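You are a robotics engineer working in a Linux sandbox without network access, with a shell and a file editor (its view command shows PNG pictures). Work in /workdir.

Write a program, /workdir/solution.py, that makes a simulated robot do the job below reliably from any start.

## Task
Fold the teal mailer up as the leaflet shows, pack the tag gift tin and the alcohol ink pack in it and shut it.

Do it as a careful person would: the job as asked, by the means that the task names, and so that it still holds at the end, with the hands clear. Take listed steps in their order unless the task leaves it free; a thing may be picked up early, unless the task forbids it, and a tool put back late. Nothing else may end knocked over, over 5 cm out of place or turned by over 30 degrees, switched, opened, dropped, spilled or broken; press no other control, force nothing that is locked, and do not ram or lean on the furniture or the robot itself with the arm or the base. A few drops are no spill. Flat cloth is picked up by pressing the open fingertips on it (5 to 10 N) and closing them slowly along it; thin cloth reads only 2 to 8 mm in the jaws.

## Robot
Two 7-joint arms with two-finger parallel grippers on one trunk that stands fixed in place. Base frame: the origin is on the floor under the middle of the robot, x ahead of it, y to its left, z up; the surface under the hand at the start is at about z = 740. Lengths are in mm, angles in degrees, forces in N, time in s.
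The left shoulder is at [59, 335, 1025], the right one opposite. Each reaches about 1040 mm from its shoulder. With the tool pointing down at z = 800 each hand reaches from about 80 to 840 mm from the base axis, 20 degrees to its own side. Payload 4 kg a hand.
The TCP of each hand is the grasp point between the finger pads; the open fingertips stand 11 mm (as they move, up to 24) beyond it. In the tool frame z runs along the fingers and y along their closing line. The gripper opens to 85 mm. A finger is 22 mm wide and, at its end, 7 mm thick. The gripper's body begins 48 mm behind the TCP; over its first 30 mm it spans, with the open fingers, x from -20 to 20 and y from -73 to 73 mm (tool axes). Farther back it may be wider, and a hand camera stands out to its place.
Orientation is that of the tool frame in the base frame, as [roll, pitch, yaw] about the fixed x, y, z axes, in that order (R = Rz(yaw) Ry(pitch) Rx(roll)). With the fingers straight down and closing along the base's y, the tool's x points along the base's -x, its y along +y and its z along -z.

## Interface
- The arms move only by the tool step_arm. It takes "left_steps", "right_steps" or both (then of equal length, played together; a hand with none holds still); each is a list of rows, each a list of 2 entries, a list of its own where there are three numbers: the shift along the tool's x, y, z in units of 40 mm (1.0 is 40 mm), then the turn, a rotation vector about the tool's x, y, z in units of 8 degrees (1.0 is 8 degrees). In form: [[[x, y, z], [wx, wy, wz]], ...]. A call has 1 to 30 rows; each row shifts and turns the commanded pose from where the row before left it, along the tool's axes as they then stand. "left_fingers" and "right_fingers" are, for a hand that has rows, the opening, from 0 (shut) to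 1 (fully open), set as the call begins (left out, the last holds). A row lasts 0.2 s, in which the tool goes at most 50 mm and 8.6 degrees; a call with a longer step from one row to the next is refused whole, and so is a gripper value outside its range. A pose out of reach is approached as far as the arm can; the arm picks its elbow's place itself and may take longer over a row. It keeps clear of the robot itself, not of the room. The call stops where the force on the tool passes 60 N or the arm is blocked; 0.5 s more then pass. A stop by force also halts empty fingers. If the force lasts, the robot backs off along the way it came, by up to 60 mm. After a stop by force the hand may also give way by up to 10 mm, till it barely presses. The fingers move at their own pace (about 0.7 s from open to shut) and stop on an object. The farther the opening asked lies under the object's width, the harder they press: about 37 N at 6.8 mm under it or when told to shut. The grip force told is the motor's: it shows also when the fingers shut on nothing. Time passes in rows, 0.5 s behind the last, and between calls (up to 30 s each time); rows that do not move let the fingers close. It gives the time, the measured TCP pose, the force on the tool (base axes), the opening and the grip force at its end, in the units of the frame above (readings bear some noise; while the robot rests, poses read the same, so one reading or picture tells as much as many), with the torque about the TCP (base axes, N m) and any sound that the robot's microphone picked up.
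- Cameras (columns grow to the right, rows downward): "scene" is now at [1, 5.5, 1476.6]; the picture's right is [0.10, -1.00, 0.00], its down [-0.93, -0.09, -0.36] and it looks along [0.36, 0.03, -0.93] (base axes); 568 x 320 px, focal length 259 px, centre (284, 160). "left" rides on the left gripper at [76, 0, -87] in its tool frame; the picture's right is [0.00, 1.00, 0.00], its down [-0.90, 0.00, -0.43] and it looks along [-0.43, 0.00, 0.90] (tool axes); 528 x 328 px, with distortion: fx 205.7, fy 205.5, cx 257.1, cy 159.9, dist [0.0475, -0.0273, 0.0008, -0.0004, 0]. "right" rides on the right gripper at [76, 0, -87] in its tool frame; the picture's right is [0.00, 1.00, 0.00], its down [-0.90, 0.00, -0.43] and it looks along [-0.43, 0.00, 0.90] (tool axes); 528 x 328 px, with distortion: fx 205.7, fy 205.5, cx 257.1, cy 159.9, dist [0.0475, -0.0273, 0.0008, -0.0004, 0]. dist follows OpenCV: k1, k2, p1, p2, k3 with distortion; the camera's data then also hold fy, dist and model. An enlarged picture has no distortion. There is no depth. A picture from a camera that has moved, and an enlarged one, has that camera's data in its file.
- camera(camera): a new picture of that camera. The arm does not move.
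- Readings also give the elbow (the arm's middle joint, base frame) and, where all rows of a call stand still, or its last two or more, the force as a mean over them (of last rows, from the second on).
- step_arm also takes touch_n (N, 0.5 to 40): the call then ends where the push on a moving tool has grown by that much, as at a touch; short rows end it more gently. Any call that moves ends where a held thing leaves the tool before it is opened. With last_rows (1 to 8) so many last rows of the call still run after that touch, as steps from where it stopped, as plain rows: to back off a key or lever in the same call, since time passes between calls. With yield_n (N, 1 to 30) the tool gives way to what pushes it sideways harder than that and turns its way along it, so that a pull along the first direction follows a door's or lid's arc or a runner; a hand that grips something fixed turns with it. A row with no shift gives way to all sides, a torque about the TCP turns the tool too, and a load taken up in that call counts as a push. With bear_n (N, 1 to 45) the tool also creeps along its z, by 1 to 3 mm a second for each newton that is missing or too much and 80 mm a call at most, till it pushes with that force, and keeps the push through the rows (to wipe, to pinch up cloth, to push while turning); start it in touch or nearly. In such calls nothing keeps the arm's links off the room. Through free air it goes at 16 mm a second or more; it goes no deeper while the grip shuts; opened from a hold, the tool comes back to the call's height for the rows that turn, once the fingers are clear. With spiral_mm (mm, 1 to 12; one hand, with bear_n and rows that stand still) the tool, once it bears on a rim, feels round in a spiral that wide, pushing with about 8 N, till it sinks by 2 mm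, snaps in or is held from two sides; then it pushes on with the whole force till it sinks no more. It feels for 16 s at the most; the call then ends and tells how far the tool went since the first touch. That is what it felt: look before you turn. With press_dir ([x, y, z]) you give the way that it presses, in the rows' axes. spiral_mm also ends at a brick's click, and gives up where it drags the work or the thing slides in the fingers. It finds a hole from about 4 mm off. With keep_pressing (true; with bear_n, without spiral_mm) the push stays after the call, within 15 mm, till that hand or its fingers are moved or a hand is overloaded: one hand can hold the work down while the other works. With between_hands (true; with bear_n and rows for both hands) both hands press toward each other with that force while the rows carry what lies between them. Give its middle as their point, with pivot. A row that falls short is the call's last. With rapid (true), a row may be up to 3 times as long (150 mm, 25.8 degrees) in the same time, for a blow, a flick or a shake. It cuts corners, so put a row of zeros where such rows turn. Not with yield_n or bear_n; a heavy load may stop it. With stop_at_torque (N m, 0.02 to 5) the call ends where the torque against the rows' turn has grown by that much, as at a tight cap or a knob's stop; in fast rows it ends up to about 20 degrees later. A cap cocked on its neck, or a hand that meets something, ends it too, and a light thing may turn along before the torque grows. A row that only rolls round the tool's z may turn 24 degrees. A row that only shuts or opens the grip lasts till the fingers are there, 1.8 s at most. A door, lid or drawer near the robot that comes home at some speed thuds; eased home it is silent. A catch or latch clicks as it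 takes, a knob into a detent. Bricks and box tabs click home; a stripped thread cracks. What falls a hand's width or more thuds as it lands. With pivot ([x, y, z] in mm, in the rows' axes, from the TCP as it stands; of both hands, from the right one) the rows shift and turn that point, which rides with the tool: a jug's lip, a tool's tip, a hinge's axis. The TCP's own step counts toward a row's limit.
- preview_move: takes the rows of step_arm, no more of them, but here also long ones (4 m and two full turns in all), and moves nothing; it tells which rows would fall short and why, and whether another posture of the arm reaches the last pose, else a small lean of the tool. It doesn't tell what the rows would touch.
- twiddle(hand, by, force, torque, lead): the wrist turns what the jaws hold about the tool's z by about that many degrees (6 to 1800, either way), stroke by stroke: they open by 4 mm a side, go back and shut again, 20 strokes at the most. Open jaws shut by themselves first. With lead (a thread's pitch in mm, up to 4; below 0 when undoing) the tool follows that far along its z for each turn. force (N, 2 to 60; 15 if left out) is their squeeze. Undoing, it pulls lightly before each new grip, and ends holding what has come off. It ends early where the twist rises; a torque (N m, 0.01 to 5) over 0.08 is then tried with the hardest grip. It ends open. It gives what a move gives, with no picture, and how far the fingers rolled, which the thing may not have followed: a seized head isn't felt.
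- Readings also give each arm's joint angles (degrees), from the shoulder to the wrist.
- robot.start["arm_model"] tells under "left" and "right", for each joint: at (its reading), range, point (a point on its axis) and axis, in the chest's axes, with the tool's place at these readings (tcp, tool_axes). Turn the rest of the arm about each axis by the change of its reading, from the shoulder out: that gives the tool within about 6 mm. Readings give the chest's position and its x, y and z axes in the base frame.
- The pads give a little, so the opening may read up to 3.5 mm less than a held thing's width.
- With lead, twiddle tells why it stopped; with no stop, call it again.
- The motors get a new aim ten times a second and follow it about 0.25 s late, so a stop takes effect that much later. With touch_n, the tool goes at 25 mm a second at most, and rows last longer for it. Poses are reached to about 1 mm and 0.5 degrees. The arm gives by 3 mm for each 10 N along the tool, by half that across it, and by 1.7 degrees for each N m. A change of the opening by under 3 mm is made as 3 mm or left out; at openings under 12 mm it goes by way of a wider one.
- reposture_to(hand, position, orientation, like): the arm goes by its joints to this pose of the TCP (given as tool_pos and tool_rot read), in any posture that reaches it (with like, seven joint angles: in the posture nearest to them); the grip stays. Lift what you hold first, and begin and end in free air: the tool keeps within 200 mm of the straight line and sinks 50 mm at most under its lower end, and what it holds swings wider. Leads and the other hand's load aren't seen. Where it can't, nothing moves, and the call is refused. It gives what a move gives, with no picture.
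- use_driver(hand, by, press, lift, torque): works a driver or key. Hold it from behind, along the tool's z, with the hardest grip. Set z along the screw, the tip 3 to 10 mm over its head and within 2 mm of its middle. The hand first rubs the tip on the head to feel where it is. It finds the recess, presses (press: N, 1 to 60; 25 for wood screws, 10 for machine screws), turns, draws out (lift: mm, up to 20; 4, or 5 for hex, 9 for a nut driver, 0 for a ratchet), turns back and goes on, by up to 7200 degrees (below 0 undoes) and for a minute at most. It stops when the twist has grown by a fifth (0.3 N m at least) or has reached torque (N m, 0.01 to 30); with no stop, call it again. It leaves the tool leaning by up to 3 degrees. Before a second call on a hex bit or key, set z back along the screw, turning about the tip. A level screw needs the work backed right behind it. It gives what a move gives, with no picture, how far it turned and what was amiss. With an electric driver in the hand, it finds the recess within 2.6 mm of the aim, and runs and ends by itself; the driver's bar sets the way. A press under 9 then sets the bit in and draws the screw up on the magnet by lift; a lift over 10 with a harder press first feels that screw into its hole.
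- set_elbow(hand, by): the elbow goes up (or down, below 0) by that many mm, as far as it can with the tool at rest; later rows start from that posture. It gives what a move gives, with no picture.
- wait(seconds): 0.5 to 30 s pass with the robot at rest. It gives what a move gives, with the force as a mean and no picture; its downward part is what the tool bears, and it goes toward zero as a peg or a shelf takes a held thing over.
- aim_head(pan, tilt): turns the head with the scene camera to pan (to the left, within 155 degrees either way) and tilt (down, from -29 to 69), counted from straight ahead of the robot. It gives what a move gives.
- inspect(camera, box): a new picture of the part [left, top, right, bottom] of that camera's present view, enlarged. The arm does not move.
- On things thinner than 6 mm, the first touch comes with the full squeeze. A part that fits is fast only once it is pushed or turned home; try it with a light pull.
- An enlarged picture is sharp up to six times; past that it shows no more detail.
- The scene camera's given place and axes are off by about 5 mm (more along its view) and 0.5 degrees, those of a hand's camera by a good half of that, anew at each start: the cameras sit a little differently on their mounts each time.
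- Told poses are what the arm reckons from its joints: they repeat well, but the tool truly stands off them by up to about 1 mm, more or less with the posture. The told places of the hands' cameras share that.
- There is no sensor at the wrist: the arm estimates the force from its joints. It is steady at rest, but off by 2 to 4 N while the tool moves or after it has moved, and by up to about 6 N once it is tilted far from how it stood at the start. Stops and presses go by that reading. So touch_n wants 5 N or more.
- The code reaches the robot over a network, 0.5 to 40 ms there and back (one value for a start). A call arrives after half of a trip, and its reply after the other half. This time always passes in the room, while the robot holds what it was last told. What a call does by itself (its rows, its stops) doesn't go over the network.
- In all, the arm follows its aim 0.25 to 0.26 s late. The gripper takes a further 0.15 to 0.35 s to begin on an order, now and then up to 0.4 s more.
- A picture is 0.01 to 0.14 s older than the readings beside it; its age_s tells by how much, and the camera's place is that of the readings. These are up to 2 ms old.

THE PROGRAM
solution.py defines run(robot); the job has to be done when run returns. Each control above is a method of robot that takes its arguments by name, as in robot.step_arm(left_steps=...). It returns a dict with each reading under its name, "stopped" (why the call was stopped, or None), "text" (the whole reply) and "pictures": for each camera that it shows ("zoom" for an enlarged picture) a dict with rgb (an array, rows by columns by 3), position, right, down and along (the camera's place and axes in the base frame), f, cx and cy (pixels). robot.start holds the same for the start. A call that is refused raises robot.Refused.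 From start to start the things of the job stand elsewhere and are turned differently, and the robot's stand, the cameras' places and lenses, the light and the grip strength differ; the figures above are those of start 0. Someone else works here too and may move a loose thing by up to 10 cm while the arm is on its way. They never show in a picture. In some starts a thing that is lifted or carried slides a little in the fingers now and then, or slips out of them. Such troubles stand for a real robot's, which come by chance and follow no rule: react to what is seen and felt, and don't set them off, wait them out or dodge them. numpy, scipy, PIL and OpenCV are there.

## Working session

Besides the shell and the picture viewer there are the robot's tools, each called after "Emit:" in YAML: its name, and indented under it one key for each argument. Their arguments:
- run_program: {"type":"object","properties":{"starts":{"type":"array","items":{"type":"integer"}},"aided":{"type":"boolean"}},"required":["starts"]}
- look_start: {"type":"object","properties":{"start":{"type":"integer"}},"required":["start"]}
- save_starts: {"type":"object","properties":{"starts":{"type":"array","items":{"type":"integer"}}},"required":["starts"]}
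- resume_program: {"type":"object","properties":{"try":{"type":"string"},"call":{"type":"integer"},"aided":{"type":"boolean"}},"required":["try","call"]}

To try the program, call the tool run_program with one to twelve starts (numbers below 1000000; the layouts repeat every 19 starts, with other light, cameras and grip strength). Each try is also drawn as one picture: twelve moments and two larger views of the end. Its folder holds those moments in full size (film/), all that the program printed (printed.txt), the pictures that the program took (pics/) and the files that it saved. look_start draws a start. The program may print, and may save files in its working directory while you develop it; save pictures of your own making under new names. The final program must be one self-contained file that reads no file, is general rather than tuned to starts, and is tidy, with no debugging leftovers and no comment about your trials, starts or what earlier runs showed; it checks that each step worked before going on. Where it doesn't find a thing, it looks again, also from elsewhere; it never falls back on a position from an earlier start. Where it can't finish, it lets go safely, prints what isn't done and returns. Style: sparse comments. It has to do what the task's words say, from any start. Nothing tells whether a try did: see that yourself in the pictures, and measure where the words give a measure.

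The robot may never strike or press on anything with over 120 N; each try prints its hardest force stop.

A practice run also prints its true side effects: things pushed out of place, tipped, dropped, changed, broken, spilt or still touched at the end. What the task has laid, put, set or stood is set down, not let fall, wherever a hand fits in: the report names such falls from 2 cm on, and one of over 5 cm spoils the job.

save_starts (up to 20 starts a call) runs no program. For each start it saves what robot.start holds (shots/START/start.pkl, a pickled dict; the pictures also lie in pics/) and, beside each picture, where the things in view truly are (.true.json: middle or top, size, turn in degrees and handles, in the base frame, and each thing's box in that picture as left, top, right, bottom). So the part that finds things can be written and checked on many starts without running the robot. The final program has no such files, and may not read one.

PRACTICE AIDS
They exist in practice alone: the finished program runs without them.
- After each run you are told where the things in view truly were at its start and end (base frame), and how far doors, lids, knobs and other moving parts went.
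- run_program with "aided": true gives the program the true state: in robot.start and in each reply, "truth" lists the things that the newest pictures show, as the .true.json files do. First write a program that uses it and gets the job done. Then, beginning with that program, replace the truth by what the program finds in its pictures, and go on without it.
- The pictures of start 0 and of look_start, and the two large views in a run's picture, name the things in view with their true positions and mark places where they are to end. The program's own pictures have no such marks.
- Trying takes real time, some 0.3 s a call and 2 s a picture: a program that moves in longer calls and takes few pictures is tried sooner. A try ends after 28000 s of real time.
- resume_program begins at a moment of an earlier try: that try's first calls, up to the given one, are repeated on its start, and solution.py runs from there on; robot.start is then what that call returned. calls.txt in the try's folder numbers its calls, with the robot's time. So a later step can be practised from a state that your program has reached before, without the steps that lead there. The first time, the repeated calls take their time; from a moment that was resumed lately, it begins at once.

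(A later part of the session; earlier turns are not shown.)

```bash
cd /workdir; sed -n 830,1230p solution.py
```

```text
        self.stand_by()
        self.both(at(0, 90), at(0, 8))
        self.both(at(0, -3), speed=5)
        self.both(at(1.3 * by, -3), speed=15)
        self.both(at(1.3 * by, 8), at(1.3 * by, 100))
        self.mailer.values.update(zip("xy", self.box.o[:2] + by))

    def shove(self, route, seat, start, cam, flip=0):
        """Cages the blank between two fingertips and takes it along the route. Only upright fingertips
        that bear on the table stay off the card."""
        def at(frame, place, z):
            frame = Frame(*frame.o[:2], frame.yaw + flip)
            return {h: frame.pose((s * place[0], place[1] * cos(flip), z + floor[h]), azimuth(h, cam)) for h, s in SIDE.items()}

        floor = dict.fromkeys(HANDS, 0)
        self.both(at(route[0], start, 90))
        self.locate(HANDS)
        if not self.is_at(route[0], 8):
            return
        route[0] = Frame(*self.box.o[:2], route[0].yaw + wrap(self.box.yaw - route[0].yaw))
        self.both(at(route[0], start, 6))
        self.both(at(route[0], start, -2), speed=4)
        floor = {h: self.lag(h)[2] - 2 for h in HANDS}
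        self.both(at(route[0], start, -3), at(route[0], seat, -3), speed=8)
        self.both(*(at(frame, seat, -3) for frame in between(route)), speed=20)
        self.both(at(route[-1], start, 8), at(route[-1], start, 100))
        self.mailer.values.update(x=route[-1].o[0], y=route[-1].o[1], yaw=route[-1].yaw)

    def is_at(self, goal, within=15):
        return np.linalg.norm(self.box.world(HUB) - goal.world(HUB)) < within and abs(wrap(self.box.yaw - goal.yaw)) < 3

    def turn(self):
        """Lays the blank square before the robot, the lid away from it."""
        for _ in range(7):
            self.stand_by(0, -180)
            self.locate()
            if self.is_at(self.first_place):
                return
            route = self.route(self.first_place)
            askew = route[0].yaw - self.first_place.yaw
            flip = -180 * np.sign(askew) * (abs(askew) > 93)
            if flip:
                route[2:] = [about_hub(self.turning_place, self.first_place.yaw + 86 * np.sign(askew))]
            if max(np.linalg.norm(self.box.world((s * 150 * cos(flip), 139, 0))[:2] - (59, -335 * s)) for s in (1, -1)) > 735:
                way = route[1].o[:2] - self.box.o[:2]
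                self.drag(way * min(1, 90 / np.linalg.norm(way)))
            else:
                self.shove(route, (120.5, 129.5), (150, 139), -180, flip)
        raise Stuck("the blank does not come into place")

    def advance(self):
        """Pushes the blank away from the table's edge, now that the lid stands out of the leaflet's way."""
        for _ in range(3):
            self.stand_by()
            self.locate()
            if self.box.o[0] > self.work_place.o[0] - 15:
                return
            self.shove([self.box, self.work_place], (149.5, -69), (163, -83), -90)
        raise Stuck("the blank does not come into place")

    # Folding

    def fold_back(self):
        def lift(a, length=160):
            lean = np.interp(a, [10, 40, 75, 115], [0, 28, 28, 5]), np.interp(a, [60, 120], [0, 8])
            return self.at_edge(vec(101, 56.5, HALF), Y, length, a, -90, lean, np.interp(a, [6, 12, 80, 110], [14, 15, 15, 30]))

        def bend(a):
            u, length, lean = (np.interp(a, (108, 122, 132), k) for k in ((101, 55, 40), (130, 100, 62), (8, 24, 14)))
            return self.at_edge(vec(u, 56.5, HALF), Y, length, a, -90, (9, lean))

        self.stand_by()
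        if self.mailer.values["back"] < 28:
            self.hold("left", (27, 20), -90, (-15, 0), (-1, -2, 20))
            self.go("right", self.box.pose((150, 200, 100), -109))
            self.pry("right", "back", 5, vec(97, 56.5, HALF), Y, 164.7, -109, 4.5, 40, 1)
            self.go("right", [lift(20, 190), lift(6, 175), lift(6)], speed=15)
            self.go("right", [lift(a) for a in np.linspace(6, 30, 6)[1:]], speed=25)
            if self.angle("right", "back", 0, 45) < 18:
                raise Stuck("the back wall slipped off the finger")
            self.go("right", [lift(a) for a in (*np.linspace(30, 74, 6)[1:], *np.linspace(74, 22, 6))], speed=25)
            self.mailer.values["back"] = 35.0
            self.let_go("left", 120)
            self.locate(("zoom", "left"), {"back": (15, 60)})
        else:
            self.go("right", [self.box.pose((210, 200, 100), -90), lift(22, 190)])
        self.hold("left", (-195, -10), -90, (-15, 0), (0, 0, 20))
        self.go("right", [lift(a) for a in np.linspace(22, 108, 11)], speed=25)
        self.go("right", [bend(a) for a in (*np.linspace(108, 132, 5), *np.linspace(134, 155, 11))], speed=15, rest=4)
        self.robot.wait(seconds=10)
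        self.go("right", [*map(bend, np.linspace(150, 108, 8)), *map(lift, (100, 90, 78)), lift(78, 190)], speed=25)
        self.go("right", self.box.pose((190, 150, 170), -90))
        self.let_go("left", 130)
        self.stand_by()
        self.mailer.values.update({"back": 87.0, "lid": 0.0, "left back ear": -18.0, "right back ear": -18.0})

    def fold_front(self):
        self.hold("left", (0, 15), -108, (-26, -2), (0, 5, 28))
        self.pry("right", "front", 12, vec(24, -56.5, HALF), -Y, 68.5, -90, 7.5, 42)

        def at(a, length=68.5):
            lean = np.interp(a, [14, 90], [0, 22]), np.interp(a, [14, 40, 90], [-12, -20, 0])
            return self.at_edge(vec(64, -56.5, HALF), -Y, length, a, -90, lean, np.interp(a, [14, 30], [9, 12]))

        self.go("right", [at(25, 85), at(14, 80), at(14)], speed=15)
        self.go("right", [at(a) for a in np.linspace(14, 154, 16)], speed=20)
        self.robot.wait(seconds=8)
        self.go("right", [at(a) for a in np.linspace(150, 70, 10)], speed=20)
        self.rise("right", 130)
        self.let_go("left", 130)
        self.stand_by()
        self.mailer.values.update({"front": 88.0, "left front ear": -18.0, "right front ear": -18.0})

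    def fold_ears(self, hand):
        s, other = SIDE[hand], OTHER[hand]
        cam, ears = azimuth(hand, -180), {f"{hand} back ear": (1, 41, 36, 21, 145), f"{hand} front ear": (-1, 0, 38, 38, 148)}
        self.stand_by(0, -180)
        self.hold(other, (-s * 200, -5), azimuth(other, -180), (-s * 12, 0), (0, 0, 15))
        for name, (back, rake, reach, z, top) in ears.items():
            def at(a, off=0):
                turn = spin(X, -back) @ spin(Z, -s * back * a)
                turned, *lean = tool_angles(turn @ tool_axes(cam, s * rake, 0), cam - s * back * a)
                p = vec(s * 89.8, back * 56.5, HALF) + turn @ vec(s * reach, 0, z)
                return self.box.pose(p, turned, lean, (0, 0, TIP + off))

            start = max(self.mailer.values[name], -15)
            if start > 68:
                continue
            self.go(hand, [at(start, 110), at(start, 50)], 45)
            self.go(hand, at(start), speed=20)
            self.go(hand, [], 0, rest=3)
            self.check_pinch(hand, name)
            self.go(hand, [at(a) for a in np.linspace(start, top, 23)[1:]])
            self.robot.wait(seconds=4)
            self.go(hand, [at(a) for a in np.linspace(135, 90, 7)])
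            self.check_pinch(hand, name)
            self.go(hand, [], 24, rest=2)
            self.go(hand, at(90, 90))
            self.mailer.values[name] = 85.0
            if back > 0:
                self.go(hand, self.shifted(hand, 125 * Z))
                if not self.arms.reposture(hand, self.box.pose((s * 200, -70, 230), cam)):
                    self.park(**{hand: cam})
        self.let_go(other, 130)
        self.stand_by()

    def check_pinch(self, hand, name):
        if not 0.8 < self.arms.opening(hand) < 7:
            raise Stuck(f"the {name} is not between the fingers")

    def fold_side(self, hand):
        s, other = SIDE[hand], OTHER[hand]
        self.park(**{hand: azimuth(hand, -360), other: -90})
        self.hold(other, (-s * 20, -4), -90, (-s * 6, 0), (-s * 3, 0, 24), 130)
        if self.mailer.values[hand + " wall"] < 36:
            if self.mailer.values[hand + " inner"] < 60:
                self.crease_inner(hand)
            self.raise_wall(hand)
        self.roll(hand)

    def crease_inner(self, hand):
        s, cam, name = SIDE[hand], azimuth(hand, -360), hand + " inner"
        crease = vec(s * 165.7, -14, HALF)
        self.pry(hand, name, 12, crease * (1, 0, 1), s * X, 68.8, cam, 7, 54)

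        def at(a, length=68.8):
            lean, over = np.interp(a, [100, 170], [8, 20]), np.interp(a, [14, 30, 100, 170], [9, 12, 14, 26])
            return self.at_edge(crease + Z * np.interp(a, [90, 180], [0, 4]), s * X, length, a, cam, (s * lean, 0), over)

        self.go(hand, [at(25, 85), at(12, 80), at(12)], speed=15)
        self.go(hand, [at(a) for a in np.linspace(12, 180, 16)[1:]], speed=20)
        self.robot.wait(seconds=5)
        self.go(hand, [at(a) for a in np.linspace(170, 70, 8)], speed=20)
        self.mailer.values.update({hand + " top": 10.0, name: 92.0})
        self.angle(hand, name, -4, 125)
        self.expect(name, 60, 130)

    def raise_wall(self, hand):
        s, cam, name = SIDE[hand], azimuth(hand, -360), hand + " wall"
        crease = vec(s * 93.3, -14, HALF)
        self.pry(hand, name, 13, crease, s * X, 77, cam, 6, 50)

        def at(a, gap=0):
            ridge = max((spin(-s * Y, a) @ vec(s * r, 0, z) for r, z in ((76, 0), (69.1, -HALF))), key=lambda p: s * p[0])
            lean = s * np.interp(a, [45, 90], [0, 12]), 0
            return self.box.pose(crease + ridge + vec(s * gap, 0, -12), cam, lean, leading(cam, -s * X))

        self.go(hand, [at(35, 20), at(15, 8)], speed=20)
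        self.go(hand, [at(a) for a in np.linspace(15, 88, 9)], speed=20)
        self.robot.wait(seconds=3)
        self.go(hand, [at(75), at(60), at(45), at(40, 25)], speed=20)
        self.mailer.values[name] = 46.0
        self.angle(hand, name, 1, 75)
        self.expect(name, 36, 80)

    def roll(self, hand):
        """One hand carries the side wall upright and presses it down, the other sweeps its inner half home.
        The box may slide before the sweep, which therefore goes on till both tabs click."""
        s, other = SIDE[hand], OTHER[hand]
        start = min(self.mailer.values[hand + " wall"] - 2, 88)

        def ridge(a, off):
            p = vec(s * 93.3, -18, HALF) + spin(-s * Y, a) @ vec(s * (77 + off), 0, -1)
            return self.box.pose(p, azimuth(hand, -360), (s * np.interp(a, [46, 90], [30, 1]), -2))

        def sweep(a, r=54):
            p = vec(s * 88, -5, 74) + spin(-s * Y, a) @ vec(-s * r, 0, HALF)
            return self.box.pose(p, -90, (-s * np.interp(a, [55, 85, 105], [42, 48, 52]), 0), leading(-90, s * X))

        self.go(hand, [ridge(start, 24), ridge(start, 6)], 0)
        self.go(hand, ridge(start, -4), speed=4)
        grip = -4 - np.clip(3 - self.lag(hand) @ vec(s * cos(start), 0, sin(start)), 0, 4)
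        self.go(hand, [ridge(a, grip) for a in np.linspace(start, 89.5, 5)], speed=10)
        self.go(hand, ridge(90, -8), speed=4)
        self.go(other, [self.shifted(other, 24 * Z), self.box.pose((-s * 25, -6, 90), -90, (-s * 15, 0)), sweep(-25, r=70), sweep(-8)])
        self.go(other, [sweep(a) for a in np.linspace(0, 76, 9)], speed=10)
        self.arms.clicks = 0
        for home in range(93, 106, 3):
            self.arms.go({other: sweep(home), hand: ridge(92, -9.5)}, speed=4)
            self.arms.go({other: sweep(home + 2), hand: ridge(93, -16)}, speed=3, rest=2)
            if self.arms.clicks >= 2:
                break
            self.go(hand, ridge(93, -8), speed=5)
        self.go(other, [sweep(70), sweep(30)], speed=10)
        self.go(hand, ridge(94, -26), speed=4, rest=2)
        self.go(hand, [self.shifted(hand, Z * z) for z in (25, 90)], speed=15)
        self.go(other, self.box.pose((-s * 40, -20, 150), -90, (-s * 20, 0)))
        self.stand_by()
        self.mailer.values.update({f"{hand} {name}": 90.0 for name in ("wall", "top", "inner", "front ear", "back ear")})

    # Packing and shutting

    def pack(self, item):
        hand = self.hand_for(item)
        if item is self.ink:
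            cam, lean, v, floor, opening = -90, (0, 0), 2, CARD, 66
        else:
            cam, lean, v, floor, opening = -180, (0, -4), -5, CARD + self.ink.size[2], 62

        def at(z, u=0, v=v):
            return self.box.pose((SIDE[hand] * u, v, z + item.grip_height), azimuth(hand, cam), lean, (0, 0, tip_length(item.size[1])))

        self.locate()
        u = self.place_inside(item)
        if u is None and self.find(item):
            self.fetch(hand, item, at, floor)
        elif self.clear_rim(hand, item) or u is None:
            raise Stuck(f"the {item.name} is neither on the table nor in the box")
        else:
            # It has slipped into the box: lay it flat in the middle and take it again if the fingers get round it.
            if self.rake(hand, (u, -12), -np.copysign(max(abs(u), 10), u)) > floor + item.size[2] + 8:
                raise Stuck(f"the {item.name} does not lie flat in the box")
            u = SIDE[hand] * np.clip(self.place_inside(item) or 0, -10, 10)
            self.go(hand, [at(170, v=-40), at(85, u)], opening + 12)
            if not self.go(hand, at(floor, u), speed=20, touch_n=9):
                return self.withdraw()
            self.grip(hand, item)
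            self.go(hand, at(floor + 10), speed=5)
        self.set_down(hand, item, at, floor, opening)
        self.go(hand, [at(85), at(110, v=-40)], speed=15)
        self.stand_by(0, -180)
        self.locate()
        if self.place_inside(item) is None:
            raise Stuck(f"the {item.name} is not in the box")

    def fetch(self, hand, item, at, floor):
        """Brings the item from the table to just above its place in the box."""
        if hand != self.hand_for(item):
            raise Stuck(f"the {item.name} is not where it was")
        self.pick(hand, item)
        way_in = [at(35, 260, -35), at(88, 215, -35), at(88, 100, -25)]
        self.go(hand, self.shifted(hand, 35 * Z), speed=15)
        self.go(hand, [*way_in, at(85)])
        try:
            self.locate(("zoom", OTHER[hand]))
            self.check_grip(hand, item)
            self.go(hand, at(85), speed=25)
            if not self.go(hand, at(floor + 10), speed=20, touch_n=9):
                raise Stuck(f"something is in the way of the {item.name}")
        except Stuck:
            self.rise(hand, 85 + item.grip_height)
            self.go(hand, way_in[::-1])
            raise

    def clear_rim(self, hand, item):
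        """Lays the item on the table if it has slipped and leans on the side wall. Tells whether it did."""
        def at(u, z):
            return self.box.pose((SIDE[hand] * u, -24, z), azimuth(hand, -180), point=(0, 0, tip_length(item.size[1])))

        self.stand_by(0, -180)
        self.go(hand, [at(88, 190), at(88, 130)], 85)
        if self.go(hand, at(88, 76), speed=20, touch_n=8):
            self.go(hand, [], item.size[1] - 8, rest=5)
        caught = self.arms.last[hand + "_grip_force"] > 8
        if caught:
            self.arms.holding = hand
            self.go(hand, [at(88, 165), at(270, 165), at(280, 100)], speed=25)
        self.withdraw()
        return caught

    def fold_wings(self):
        """Turns both wings in, tips them into the box with the lid, and creases the tuck over the front wall."""
        def wing(hand, a, lid, rake, off=0):
            s, cam = SIDE[hand], azimuth(hand, -180)
            tip, turn = spin(X, lid), spin(Z, -s * a)
            turned, *lean = tool_angles(tip @ turn @ tool_axes(cam, s * rake, 0), cam - s * a)
            return self.box.pose(LID_CREASE + tip @ (s * 82 * X + turn @ vec(s * 43, 0, 70)), turned, lean, (0, 0, TIP + off))

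        def pinch():
            self.arms.go({}, dict.fromkeys(HANDS, 0), rest=4)
            for hand in HANDS:
                self.check_pinch(hand, hand + " wing")

        def behind(lid, gap=0):
            p = vec(np.interp(lid, [35, 60], [-50, -25]), HALF + gap, np.interp(lid, [35, 65, 88], [150, 165, 181]))
            return self.box.pose(LID_CREASE + spin(X, lid) @ p, -90, (-5, 0), (11, 0, TIP))

        def over_rim(a):
            p = vec(-25, -57.85, 70.25) + spin(X, 90 + a) @ vec(0, CARD, 43 - a / 9)
            return self.box.pose(p, -90, (-5, 0), (-11, 0, TIP))

        self.expect("lid", -15, 35)
        tilt = max(self.mailer.values["lid"] - 2, 0)
        turns = {h: max(self.mailer.values[h + " wing"] - 2, 0) for h in HANDS}
        self.arms.go({h: self.box.pose((SIDE[h] * 230, 40, 200), azimuth(h, -180)) for h in HANDS}, dict.fromkeys(HANDS, 30))
        self.arms.go({h: wing(h, turns[h], tilt, 5, 50) for h in HANDS})
        self.arms.go({h: wing(h, turns[h], tilt, 5) for h in HANDS}, speed=15)
        pinch()
        self.arms.go({h: [wing(h, a, tilt, 5) for a in np.linspace(turns[h], 95, 9)[1:]] for h in HANDS})
        self.arms.go({}, dict.fromkeys(HANDS, 13), rest=3)
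        self.arms.go({h: wing(h, 95, tilt, -7) for h in HANDS})
        pinch()
        self.arms.go({h: [wing(h, 95 - a / 15, a, -7) for a in np.linspace(tilt, 34, 7)[1:]] for h in HANDS})
        self.go("left", [], 16, rest=3)
        self.go("left", wing("left", 93, 34, -7, 70))
        self.go("left", [self.box.pose((-170, -20, 260), 45), self.box.pose((-170, 0, 260), -90)], 0)
        self.go("left", [self.box.pose((-50, 20, 250), -90), behind(28, 10), behind(34)])
        self.go("right", [], 16, rest=3)
        self.go("right", wing("right", 93, 34, -7, 70))
        self.go("right", self.box.pose((180, -10, 200), -360), 0)
        self.go("right", [self.box.pose((u, -5, z), -360, (5, 0)) for u, z in ((105, 150), (98.7, 80))])
        self.go("right", self.box.pose((98, -5, 62.6), -360, (5, 0)), speed=5)
        self.go("left", [behind(a) for a in np.linspace(35, 89, 9)[1:]], speed=15)
        self.go("left", [over_rim(a) for a in np.linspace(0, 52, 8)], speed=3)
        self.robot.wait(seconds=3)
        self.go("left", [over_rim(40), self.box.pose((-25, -126, 62), -90, (-5, 0)), self.box.pose((0, -150, 80), -90)], speed=15)
        self.let_go("right", 50)
        self.mailer.values.update({"left wing": 88.0, "right wing": 88.0, "lid": 75.0, "tuck": 25.0})

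    def shut(self):
        """One hand backs the box and then presses the lid, the other guides the tuck's edge in through the notch."""
        def backing(v, z):
            return self.box.pose((5, v, z), -360, (14, 15), leading(-360, -Y))

        def guide(v, z):
            return self.box.pose((0, v, z), -90, (-12, 0), (-11, 0, TIP))

        def on_lid(a, gap=0):
            return self.box.pose(LID_CREASE + spin(X, a) @ vec(10, HALF + gap, 50), -360, (14, 20), (0, 0, TIP + 4))

        self.go("right", [self.box.pose((90, 90, 130), -360, (0, 15)), backing(75, 110), backing(66, 58)])
        self.go("right", backing(58, 58), speed=5)
        self.go("left", [self.box.pose((0, -150, 80), -90), guide(-122, 54)], speed=15)
        self.go("left", [guide(-100, 54), guide(-66, 74), guide(-49, 74)], speed=8)
        self.go("left", guide(-49, 55), speed=4)
        self.go("right", [backing(70, 100), on_lid(30, 15), on_lid(40)], speed=15)
        self.go("right", [on_lid(a) for a in (50, 58, 66, 74)], speed=6)
        self.go("left", [guide(-54, 76), guide(-90, 110), self.box.pose((-150, -90, 160), -90)], speed=15)
        self.go("right", [on_lid(a) for a in (84, 92, 97)], speed=6)
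        self.robot.wait(seconds=4)
        self.go("right", on_lid(50, 40), speed=10)
        self.stand_by()
        self.mailer.values.update(lid=90.0, tuck=90.0)


def run(robot):
    job = Job(robot)
    any_angle = (-180, 180)
    steps = [
        ("finding the blank", job.survey, {}),
        ("clearing the table", job.clear_table, {}),
        ("turning the blank", job.turn, {}),
        ("the back wall", job.fold_back, {"back": (76, 104), "lid": any_angle}),
        ("moving the blank", job.advance, {}),
        ("the front wall", job.fold_front, {"front": (74, 106)}),
        *((f"the {h} ears", partial(job.fold_ears, h), {h + " back ear": (68, 112), h + " front ear": (68, 112)}) for h in HANDS[::-1]),
        *((f"the {h} side", partial(job.fold_side, h), {h + " wall": (83, 97), h + " inner": any_angle}) for h in HANDS[::-1]),
        *((f"packing the {item.name}", partial(job.pack, item), {}) for item in (job.ink, job.tin)),
        ("the wings", job.fold_wings, {"lid": (55, 98), "tuck": (8, 105), "left wing": (45, 135), "right wing": (45, 135)}),
        ("shutting the lid", job.shut, {"tuck": (75, 105), "lid": (82, 98)}),
    ]
    for k, (name, step, goals) in enumerate(steps):
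        trouble = job.attempt(step, goals)
        if trouble:
            print(f"Not done: {', '.join(left[0] for left in steps[k:])} ({trouble}).")
            return
```

Emit:
run_program:
  starts: [125,126,127,128,129,130,131,132,133,134]
  aided: false

```text
start 125: the program ran to its end; ended at 710 s after 462 calls; force stops 0; side effects: none; picture: runs/092_start125/film.png
truly, at the start (base frame, mm): teal mailer middle [475.0, 105.0, 741.0], turned -61.0 degrees; tag gift tin middle [412.0, 453.0, 748.0], turned -84.0 degrees; teal mailer inside top [479.0, 107.0, 743.0], turned -61.0 degrees; alcohol ink pack middle [415.0, -292.0, 754.0], turned 117.0 degrees; teal mailer right inner wall middle [574.0, -72.0, 741.0], turned to 0.0 degrees (shut 90.0, open 0.0); teal mailer right wall top middle [556.0, -40.0, 741.0], turned to 0.0 degrees (shut 90.0, open 0.0); teal mailer right outer wall middle [538.0, -7.0, 741.0], turned to -0.0 degrees (shut 90.0, open 0.0); teal mailer right front ear middle [453.0, -39.0, 741.0], turned to -0.0 degrees (shut 90.0, open 0.0); teal mailer left back ear middle [497.0, 249.0, 741.0], turned to 0.0 degrees (shut 90.0, open 0.0); teal mailer left wall top middle [394.0, 250.0, 741.0], turned to 0.0 degrees (shut 90.0, open 0.0); teal mailer left outer wall middle [413.0, 217.0, 741.0], turned to -0.0 degrees (shut 90.0, open 0.0); teal mailer left inner wall middle [376.0, 282.0, 741.0], turned to 0.0 degrees (shut 90.0, open 0.0); teal mailer right back ear middle [610.0, 48.0, 741.0], turned to 0.0 degrees (shut 90.0, open 0.0); teal mailer left lid wing middle [580.0, 287.0, 741.0], turned to 0.0 degrees (shut 90.0, open 0.0); teal mailer back wall middle [555.0, 149.0, 741.0], turned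 to -0.0 degrees (shut 90.0, open 0.0); teal mailer front wall middle [396.0, 61.0, 741.0], turned to 0.0 degrees (shut 90.0, open 0.0)
truly, at the end (base frame, mm): teal mailer left wall top middle [479.0, 100.0, 811.0], turned to 84.9 degrees (shut 90.0, open 0.0); teal mailer right wall top middle [476.0, -81.0, 811.0], turned to 85.8 degrees (shut 90.0, open 0.0); teal mailer left outer wall middle [479.0, 103.0, 776.0], turned to 89.6 degrees (shut 90.0, open 0.0); teal mailer left lid wing middle [481.0, 92.0, 783.0], turned to 88.8 degrees (shut 90.0, open 0.0); teal mailer left inner wall middle [479.0, 96.0, 777.0], turned to 94.8 degrees (shut 90.0, open 0.0); teal mailer right outer wall middle [476.0, -84.0, 776.0], turned to 89.6 degrees (shut 90.0, open 0.0); teal mailer right lid wing middle [478.0, -73.0, 783.0], turned to 88.7 degrees (shut 90.0, open 0.0); teal mailer right inner wall middle [476.0, -77.0, 777.0], turned to 94.0 degrees (shut 90.0, open 0.0); teal mailer lid middle [478.0, 10.0, 809.0], turned to 91.5 degrees (shut 90.0, open 0.0); teal mailer tuck flap middle [424.0, 10.0, 776.0], turned to 88.1 degrees (shut 90.0, open 0.0); teal mailer front wall middle [421.0, 10.0, 776.0], turned to 89.9 degrees (shut 90.0, open 0.0); teal mailer back wall middle [534.0, 9.0, 776.0], turned to 90.5 degrees (shut 90.0, open 0.0)
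truly, parts that move: teal mailer right inner wall turns from 90 (shut) to 0 (open) degrees: 0 at the start, 0 to 154.3 on the way, 94 at the end; teal mailer right wall top turns from 90 (shut) to 0 (open) degrees: 0 at the start, -0.5 to 89.2 on the way, 85.8 at the end; teal mailer right outer wall turns from 90 (shut) to 0 (open) degrees: -0 at the start, -0.9 to 90.4 on the way, 89.6 at the end; teal mailer right front ear turns from 90 (shut) to 0 (open) degrees: -0 at the start, -33.7 to 148.1 on the way, 89.5 at the end; teal mailer left back ear turns from 90 (shut) to 0 (open) degrees: 0 at the start, -29.5 to 144.3 on the way, 89.5 at the end; teal mailer left wall top turns from 90 (shut) to 0 (open) degrees: 0 at the start, -0.6 to 89.2 on the way, 84.9 at the end; teal mailer left outer wall turns from 90 (shut) to 0 (open) degrees: -0 at the start, -1.3 to 90.5 on the way, 89.6 at the end; teal mailer left inner wall turns from 90 (shut) to 0 (open) degrees: 0 at the start, 0 to 154.3 on the way, 94.8 at the end

start 126: the program ran to its end; ended at 735 s after 479 calls; force stops 0; side effects: none; picture: runs/092_start126/film.png
truly, at the start (base frame, mm): teal mailer middle [391.0, 36.0, 741.0], turned -118.0 degrees; tag gift tin middle [443.0, 395.0, 748.0], turned 111.0 degrees; teal mailer inside top [395.0, 34.0, 743.0], turned -118.0 degrees; alcohol ink pack middle [393.0, -314.0, 754.0], turned 53.0 degrees; teal mailer right lid wing middle [499.0, -144.0, 741.0], turned to 0.0 degrees (shut 90.0, open 0.0); teal mailer lid middle [550.0, -49.0, 741.0], turned to -0.0 degrees (shut 90.0, open 0.0); teal mailer tuck flap middle [626.0, -90.0, 741.0], turned to -0.0 degrees (shut 90.0, open 0.0); teal mailer left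 inner wall middle [488.0, 215.0, 741.0], turned to 0.0 degrees (shut 90.0, open 0.0); teal mailer right back ear middle [416.0, -108.0, 741.0], turned to 0.0 degrees (shut 90.0, open 0.0); teal mailer left wall top middle [470.0, 182.0, 741.0], turned to 0.0 degrees (shut 90.0, open 0.0); teal mailer back wall middle [472.0, -7.0, 741.0], turned to -0.0 degrees (shut 90.0, open 0.0); teal mailer left outer wall middle [452.0, 149.0, 741.0], turned to -0.0 degrees (shut 90.0, open 0.0); teal mailer left front ear middle [367.0, 180.0, 741.0], turned to -0.0 degrees (shut 90.0, open 0.0); teal mailer left lid wing middle [601.0, 45.0, 741.0], turned to 0.0 degrees (shut 90.0, open 0.0); teal mailer left back ear middle [525.0, 95.0, 741.0], turned to 0.0 degrees (shut 90.0, open 0.0); teal mailer right outer wall middle [331.0, -76.0, 741.0], turned to -0.0 degrees (shut 90.0, open 0.0)
truly, at the end (base frame, mm): teal mailer left wall top middle [471.0, 102.0, 811.0], turned to 84.9 degrees (shut 90.0, open 0.0); teal mailer right wall top middle [472.0, -79.0, 811.0], turned to 85.9 degrees (shut 90.0, open 0.0); teal mailer left outer wall middle [471.0, 105.0, 776.0], turned to 89.6 degrees (shut 90.0, open 0.0); teal mailer left lid wing middle [473.0, 94.0, 783.0], turned to 88.8 degrees (shut 90.0, open 0.0); teal mailer left inner wall middle [471.0, 98.0, 777.0], turned to 94.7 degrees (shut 90.0, open 0.0); teal mailer right outer wall middle [472.0, -82.0, 776.0], turned to 89.6 degrees (shut 90.0, open 0.0); teal mailer right front ear middle [441.0, -79.0, 775.0], turned to 89.5 degrees (shut 90.0, open 0.0); teal mailer right lid wing middle [474.0, -71.0, 783.0], turned to 88.8 degrees (shut 90.0, open 0.0); teal mailer right inner wall middle [472.0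, -75.0, 777.0], turned to 93.8 degrees (shut 90.0, open 0.0); teal mailer lid middle [473.0, 11.0, 809.0], turned to 91.5 degrees (shut 90.0, open 0.0); teal mailer tuck flap middle [418.0, 11.0, 776.0], turned to 88.1 degrees (shut 90.0, open 0.0); teal mailer front wall middle [415.0, 11.0, 776.0], turned to 89.9 degrees (shut 90.0, open 0.0); teal mailer back wall middle [528.0, 12.0, 776.0], turned to 90.5 degrees (shut 90.0, open 0.0)
truly, parts that move: teal mailer right lid wing turns from 90 (shut) to 0 (open) degrees: 0 at the start, -0.2 to 93.5 on the way, 88.8 at the end; teal mailer lid turns from 90 (shut) to 0 (open) degrees: -0 at the start, -7.4 to 91.5 on the way, 91.5 at the end; teal mailer tuck flap turns from 90 (shut) to 0 (open) degrees: -0 at the start, -0.9 to 110 on the way, 88.1 at the end; teal mailer left inner wall turns from 90 (shut) to 0 (open) degrees: 0 at the start, 0 to 154.3 on the way, 94.7 at the end; teal mailer right back ear turns from 90 (shut) to 0 (open) degrees: 0 at the start, -35.6 to 145 on the way, 89.5 at the end; teal mailer left wall top turns from 90 (shut) to 0 (open) degrees: 0 at the start, -0.6 to 89.3 on the way, 84.9 at the end; teal mailer back wall turns from 90 (shut) to 0 (open) degrees: -0 at the start, -0 to 150.1 on the way, 90.5 at the end; teal mailer left outer wall turns from 90 (shut) to 0 (open) degrees: -0 at the start, -2.7 to 90.5 on the way, 89.6 at the end

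start 127: the program ran to its end; ended at 769 s after 481 calls; force stops 0; side effects: none; picture: runs/092_start127/film.png
truly, at the start (base frame, mm): teal mailer middle [523.0, 114.0, 741.0], turned -58.0 degrees; tag gift tin middle [503.0, 381.0, 748.0], turned -147.0 degrees; teal mailer inside top [527.0, 116.0, 743.0], turned -58.0 degrees; alcohol ink pack middle [549.0, -365.0, 754.0], turned 62.0 degrees; teal mailer left back ear middle [537.0, 259.0, 741.0], turned to 0.0 degrees (shut 90.0, open 0.0); teal mailer left inner wall middle [415.0, 285.0, 741.0], turned to 0.0 degrees (shut 90.0, open 0.0); teal mailer left wall top middle [434.0, 254.0, 741.0], turned to 0.0 degrees (shut 90.0, open 0.0); teal mailer left outer wall middle [455.0, 222.0, 741.0], turned to -0.0 degrees (shut 90.0, open 0.0); teal mailer left lid wing middle [618.0, 301.0, 741.0], turned to 0.0 degrees (shut 90.0, open 0.0); teal mailer back wall middle [600.0, 162.0, 741.0], turned to -0.0 degrees (shut 90.0, open 0.0); teal mailer left front ear middle [386.0, 163.0, 741.0], turned to -0.0 degrees (shut 90.0, open 0.0); teal mailer right front ear middle [509.0, -32.0, 741.0], turned to -0.0 degrees (shut 90.0, open 0.0); teal mailer lid middle [676.0, 210.0, 741.0], turned to -0.0 degrees (shut 90.0, open 0.0); teal mailer tuck flap middle [748.0, 256.0, 741.0], turned to -0.0 degrees (shut 90.0, open 0.0); teal mailer right wall top middle [612.0, -27.0, 741.0], turned to 0.0 degrees (shut 90.0, open 0.0); teal mailer right inner wall middle [632.0, -58.0, 741.0], turned to 0.0 degrees (shut 90.0, open 0.0)
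truly, at the end (base frame, mm): teal mailer left wall top middle [476.0, 94.0, 811.0], turned to 85.1 degrees (shut 90.0, open 0.0); teal mailer right wall top middle [477.0, -86.0, 811.0], turned to 85.8 degrees (shut 90.0, open 0.0); teal mailer left outer wall middle [476.0, 98.0, 776.0], turned to 89.7 degrees (shut 90.0, open 0.0); teal mailer left lid wing middle [478.0, 87.0, 783.0], turned to 88.1 degrees (shut 90.0, open 0.0); teal mailer left inner wall middle [476.0, 91.0, 777.0], turned to 95.3 degrees (shut 90.0, open 0.0); teal mailer right outer wall middle [477.0, -89.0, 776.0], turned to 89.7 degrees (shut 90.0, open 0.0); teal mailer right lid wing middle [479.0, -79.0, 783.0], turned to 88.1 degrees (shut 90.0, open 0.0); teal mailer right inner wall middle [477.0, -83.0, 777.0], turned to 94.6 degrees (shut 90.0, open 0.0); teal mailer lid middle [478.0, 4.0, 809.0], turned to 91.5 degrees (shut 90.0, open 0.0); teal mailer tuck flap middle [423.0, 4.0, 776.0], turned to 88.1 degrees (shut 90.0, open 0.0); teal mailer front wall middle [420.0, 4.0, 776.0], turned to 89.9 degrees (shut 90.0, open 0.0); teal mailer back wall middle [533.0, 5.0, 776.0], turned to 90.5 degrees (shut 90.0, open 0.0)
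truly, parts that move: teal mailer left back ear turns from 90 (shut) to 0 (open) degrees: 0 at the start, -28.6 to 145 on the way, 89.5 at the end; teal mailer left inner wall turns from 90 (shut) to 0 (open) degrees: 0 at the start, 0 to 154.4 on the way, 95.3 at the end; teal mailer left wall top turns from 90 (shut) to 0 (open) degrees: 0 at the start, -0.6 to 89.4 on the way, 85.1 at the end; teal mailer left outer wall turns from 90 (shut) to 0 (open) degrees: -0 at the start, -2.5 to 90.5 on the way, 89.7 at the end; teal mailer left lid wing turns from 90 (shut) to 0 (open) degrees: 0 at the start, -0.9 to 94.6 on the way, 88.1 at the end; teal mailer back wall turns from 90 (shut) to 0 (open) degrees: -0 at the start, -0 to 148.4 on the way, 90.5 at the end; teal mailer left front ear turns from 90 (shut) to 0 (open) degrees: -0 at the start, -41.8 to 147.6 on the way, 89.5 at the end; teal mailer right front ear turns from 90 (shut) to 0 (open) degrees: -0 at the start, -41.8 to 148 on the way, 89.5 at the end

start 128: the program ran to its end; ended at 750 s after 468 calls; force stops 0; side effects: none; picture: runs/092_start128/film.png
truly, at the start (base frame, mm): teal mailer middle [501.0, -71.0, 742.0], turned -169.0 degrees; tag gift tin middle [496.0, 270.0, 748.0], turned -32.0 degrees; teal mailer inside top [501.0, -75.0, 743.0], turned -169.0 degrees; alcohol ink pack middle [393.0, -383.0, 754.0], turned -28.0 degrees; teal mailer right lid wing middle [428.0, -268.0, 741.0], turned to 0.0 degrees (shut 90.0, open 0.0); teal mailer lid middle [534.0, -248.0, 741.0], turned to 0.0 degrees (shut 90.0, open 0.0); teal mailer front wall middle [484.0, 18.0, 742.0], turned to -0.0 degrees (shut 90.0, open 0.0); teal mailer left front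 ear middle [597.0, 38.0, 742.0], turned to -0.0 degrees (shut 90.0, open 0.0); teal mailer tuck flap middle [549.0, -333.0, 742.0], turned to 0.0 degrees (shut 90.0, open 0.0); teal mailer right back ear middle [404.0, -180.0, 742.0], turned to -0.0 degrees (shut 90.0, open 0.0); teal mailer back wall middle [517.0, -160.0, 742.0], turned to -0.0 degrees (shut 90.0, open 0.0); teal mailer left lid wing middle [639.0, -228.0, 742.0], turned to 0.0 degrees (shut 90.0, open 0.0); teal mailer right front ear middle [371.0, -4.0, 742.0], turned to -0.0 degrees (shut 90.0, open 0.0); teal mailer right outer wall middle [375.0, -94.0, 742.0], turned to 0.0 degrees (shut 90.0, open 0.0); teal mailer left outer wall middle [626.0, -47.0, 742.0], turned to 0.0 degrees (shut 90.0, open 0.0); teal mailer left back ear middle [630.0, -138.0, 742.0], turned to 0.0 degrees (shut 90.0, open 0.0)
truly, at the end (base frame, mm): teal mailer middle [480.0, 4.0, 741.0], turned -90.0 degrees; teal mailer left wall top middle [480.0, 94.0, 811.0], turned to 84.8 degrees (shut 90.0, open 0.0); teal mailer right wall top middle [480.0, -86.0, 811.0], turned to 86.3 degrees (shut 90.0, open 0.0); teal mailer left outer wall middle [480.0, 97.0, 776.0], turned to 89.6 degrees (shut 90.0, open 0.0); teal mailer left lid wing middle [482.0, 86.0, 783.0], turned to 88.6 degrees (shut 90.0, open 0.0); teal mailer right outer wall middle [479.0, -90.0, 776.0], turned to 89.6 degrees (shut 90.0, open 0.0); teal mailer left inner wall middle [480.0, 90.0, 777.0], turned to 95.1 degrees (shut 90.0, open 0.0); teal mailer right lid wing middle [482.0, -79.0, 783.0], turned to 88.6 degrees (shut 90.0, open 0.0); teal mailer right inner wall middle [480.0, -83.0, 777.0], turned to 93.6 degrees (shut 90.0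, open 0.0); teal mailer lid middle [481.0, 4.0, 809.0], turned to 91.5 degrees (shut 90.0, open 0.0); teal mailer tuck flap middle [426.0, 4.0, 776.0], turned to 88.1 degrees (shut 90.0, open 0.0); teal mailer front wall middle [423.0, 4.0, 776.0], turned to 90.0 degrees (shut 90.0, open 0.0); teal mailer back wall middle [536.0, 4.0, 776.0], turned to 90.4 degrees (shut 90.0, open 0.0)
truly, parts that move: teal mailer right lid wing turns from 90 (shut) to 0 (open) degrees: 0 at the start, -0.1 to 94.2 on the way, 88.6 at the end; teal mailer lid turns from 90 (shut) to 0 (open) degrees: 0 at the start, -8.5 to 91.5 on the way, 91.5 at the end; teal mailer front wall turns from 90 (shut) to 0 (open) degrees: -0 at the start, -0 to 149.9 on the way, 90 at the end; teal mailer left front ear turns from 90 (shut) to 0 (open) degrees: -0 at the start, -39.7 to 148 on the way, 89.5 at the end; teal mailer tuck flap turns from 90 (shut) to 0 (open) degrees: 0 at the start, 0 to 110.7 on the way, 88.1 at the end; teal mailer right back ear turns from 90 (shut) to 0 (open) degrees: -0 at the start, -30.9 to 144.8 on the way, 89.5 at the end; teal mailer back wall turns from 90 (shut) to 0 (open) degrees: -0 at the start, -0 to 149 on the way, 90.4 at the end; teal mailer left lid wing turns from 90 (shut) to 0 (open) degrees: 0 at the start, -0.2 to 94.7 on the way, 88.6 at the end

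start 129: the program ran to its end; ended at 765 s after 485 calls; force stops 0; side effects: none; picture: runs/092_start129/film.png
truly, at the start (base frame, mm): teal mailer middle [580.0, 77.0, 741.0], turned 150.0 degrees; tag gift tin middle [503.0, 342.0, 748.0], turned 158.0 degrees; teal mailer inside top [578.0, 74.0, 743.0], turned 150.0 degrees; alcohol ink pack middle [488.0, -371.0, 754.0], turned 67.0 degrees; teal mailer tuck flap middle [447.0, -153.0, 741.0], turned to -0.0 degrees (shut 90.0, open 0.0); teal mailer right front ear middle [525.0, 213.0, 741.0], turned to -0.0 degrees (shut 90.0, open 0.0); teal mailer left lid wing middle [583.0, -132.0, 741.0], turned to 0.0 degrees (shut 90.0, open 0.0); teal mailer lid middle [490.0, -79.0, 741.0], turned to -0.0 degrees (shut 90.0, open 0.0); teal mailer right wall top middle [436.0, 160.0, 741.0], turned to 0.0 degrees (shut 90.0, open 0.0); teal mailer right outer wall middle [469.0, 141.0, 741.0], turned to -0.0 degrees (shut 90.0, open 0.0); teal mailer right inner wall middle [404.0, 179.0, 741.0], turned to 0.0 degrees (shut 90.0, open 0.0); teal mailer front wall middle [625.0, 156.0, 741.0], turned to 0.0 degrees (shut 90.0, open 0.0); teal mailer left back ear middle [635.0, -58.0, 741.0], turned to 0.0 degrees (shut 90.0, open 0.0); teal mailer back wall middle [534.0, -2.0, 741.0], turned to -0.0 degrees (shut 90.0, open 0.0); teal mailer right lid wing middle [396.0, -25.0, 741.0], turned to 0.0 degrees (shut 90.0, open 0.0); teal mailer right back ear middle [435.0, 57.0, 741.0], turned to 0.0 degrees (shut 90.0, open 0.0)
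truly, at the end (base frame, mm): teal mailer middle [479.0, 6.0, 741.0], turned -90.0 degrees; teal mailer left wall top middle [479.0, 96.0, 811.0], turned to 84.8 degrees (shut 90.0, open 0.0); teal mailer right wall top middle [478.0, -84.0, 811.0], turned to 86.7 degrees (shut 90.0, open 0.0); teal mailer left outer wall middle [480.0, 100.0, 776.0], turned to 89.7 degrees (shut 90.0, open 0.0); teal mailer left front ear middle [448.0, 96.0, 775.0], turned to 89.5 degrees (shut 90.0, open 0.0); teal mailer left lid wing middle [481.0, 89.0, 783.0], turned to 88.4 degrees (shut 90.0, open 0.0); teal mailer left inner wall middle [479.0, 93.0, 777.0], turned to 95.3 degrees (shut 90.0, open 0.0); teal mailer right outer wall middle [478.0, -87.0, 776.0], turned to 89.6 degrees (shut 90.0, open 0.0); teal mailer right lid wing middle [480.0, -77.0, 783.0], turned to 88.1 degrees (shut 90.0, open 0.0); teal mailer right inner wall middle [478.0, -81.0, 777.0], turned to 93.6 degrees (shut 90.0, open 0.0); teal mailer lid middle [480.0, 6.0, 808.0], turned to 91.5 degrees (shut 90.0, open 0.0); teal mailer front wall middle [422.0, 7.0, 776.0], turned to 89.7 degrees (shut 90.0, open 0.0); teal mailer tuck flap middle [425.0, 7.0, 775.0], turned to 88.1 degrees (shut 90.0, open 0.0); teal mailer back wall middle [535.0, 6.0, 776.0], turned to 90.6 degrees (shut 90.0, open 0.0)
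truly, parts that move: teal mailer tuck flap turns from 90 (shut) to 0 (open) degrees: -0 at the start, -0.6 to 111.9 on the way, 88.1 at the end; teal mailer right front ear turns from 90 (shut) to 0 (open) degrees: -0 at the start, -47.7 to 147.8 on the way, 89.5 at the end; teal mailer left lid wing turns from 90 (shut) to 0 (open) degrees: 0 at the start, -0.1 to 95.1 on the way, 88.4 at the end; teal mailer lid turns from 90 (shut) to 0 (open) degrees: -0 at the start, -9.7 to 91.5 on the way, 91.5 at the end; teal mailer right wall top turns from 90 (shut) to 0 (open) degrees: 0 at the start, -0.4 to 89.2 on the way, 86.7 at the end; teal mailer right outer wall turns from 90 (shut) to 0 (open) degrees: -0 at the start, -1.1 to 90.5 on the way, 89.6 at the end; teal mailer right inner wall turns from 90 (shut) to 0 (open) degrees: 0 at the start, 0 to 154.3 on the way, 93.6 at the end; teal mailer front wall turns from 90 (shut) to 0 (open) degrees: 0 at the start, 0 to 152 on the way, 89.7 at the end

start 130: the program ran to its end; ended at 737 s after 477 calls; force stops 0; side effects: none; picture: runs/092_start130/film.png
truly, at the start (base frame, mm): teal mailer middle [515.0, 68.0, 741.0], turned -135.0 degrees; tag gift tin middle [531.0, 330.0, 748.0], turned 116.0 degrees; teal mailer inside top [518.0, 65.0, 743.0], turned -135.0 degrees; alcohol ink pack middle [556.0, -318.0, 754.0], turned 101.0 degrees; teal mailer left front ear middle [532.0, 213.0, 741.0], turned to -0.0 degrees (shut 90.0, open 0.0); teal mailer right lid wing middle [567.0, -135.0, 741.0], turned to 0.0 degrees (shut 90.0, open 0.0); teal mailer right back ear middle [498.0, -77.0, 741.0], turned to 0.0 degrees (shut 90.0, open 0.0); teal mailer front wall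 middle [451.0, 132.0, 741.0], turned to 0.0 degrees (shut 90.0, open 0.0); teal mailer left outer wall middle [605.0, 159.0, 741.0], turned to -0.0 degrees (shut 90.0, open 0.0); teal mailer left wall top middle [632.0, 186.0, 741.0], turned to 0.0 degrees (shut 90.0, open 0.0); teal mailer right inner wall middle [372.0, -76.0, 741.0], turned to 0.0 degrees (shut 90.0, open 0.0); teal mailer right wall top middle [398.0, -50.0, 741.0], turned to 0.0 degrees (shut 90.0, open 0.0); teal mailer left inner wall middle [658.0, 212.0, 741.0], turned to 0.0 degrees (shut 90.0, open 0.0); teal mailer right outer wall middle [425.0, -23.0, 741.0], turned to -0.0 degrees (shut 90.0, open 0.0); teal mailer lid middle [643.0, -59.0, 741.0], turned to -0.0 degrees (shut 90.0, open 0.0); teal mailer tuck flap middle [704.0, -119.0, 741.0], turned to -0.0 degrees (shut 90.0, open 0.0)
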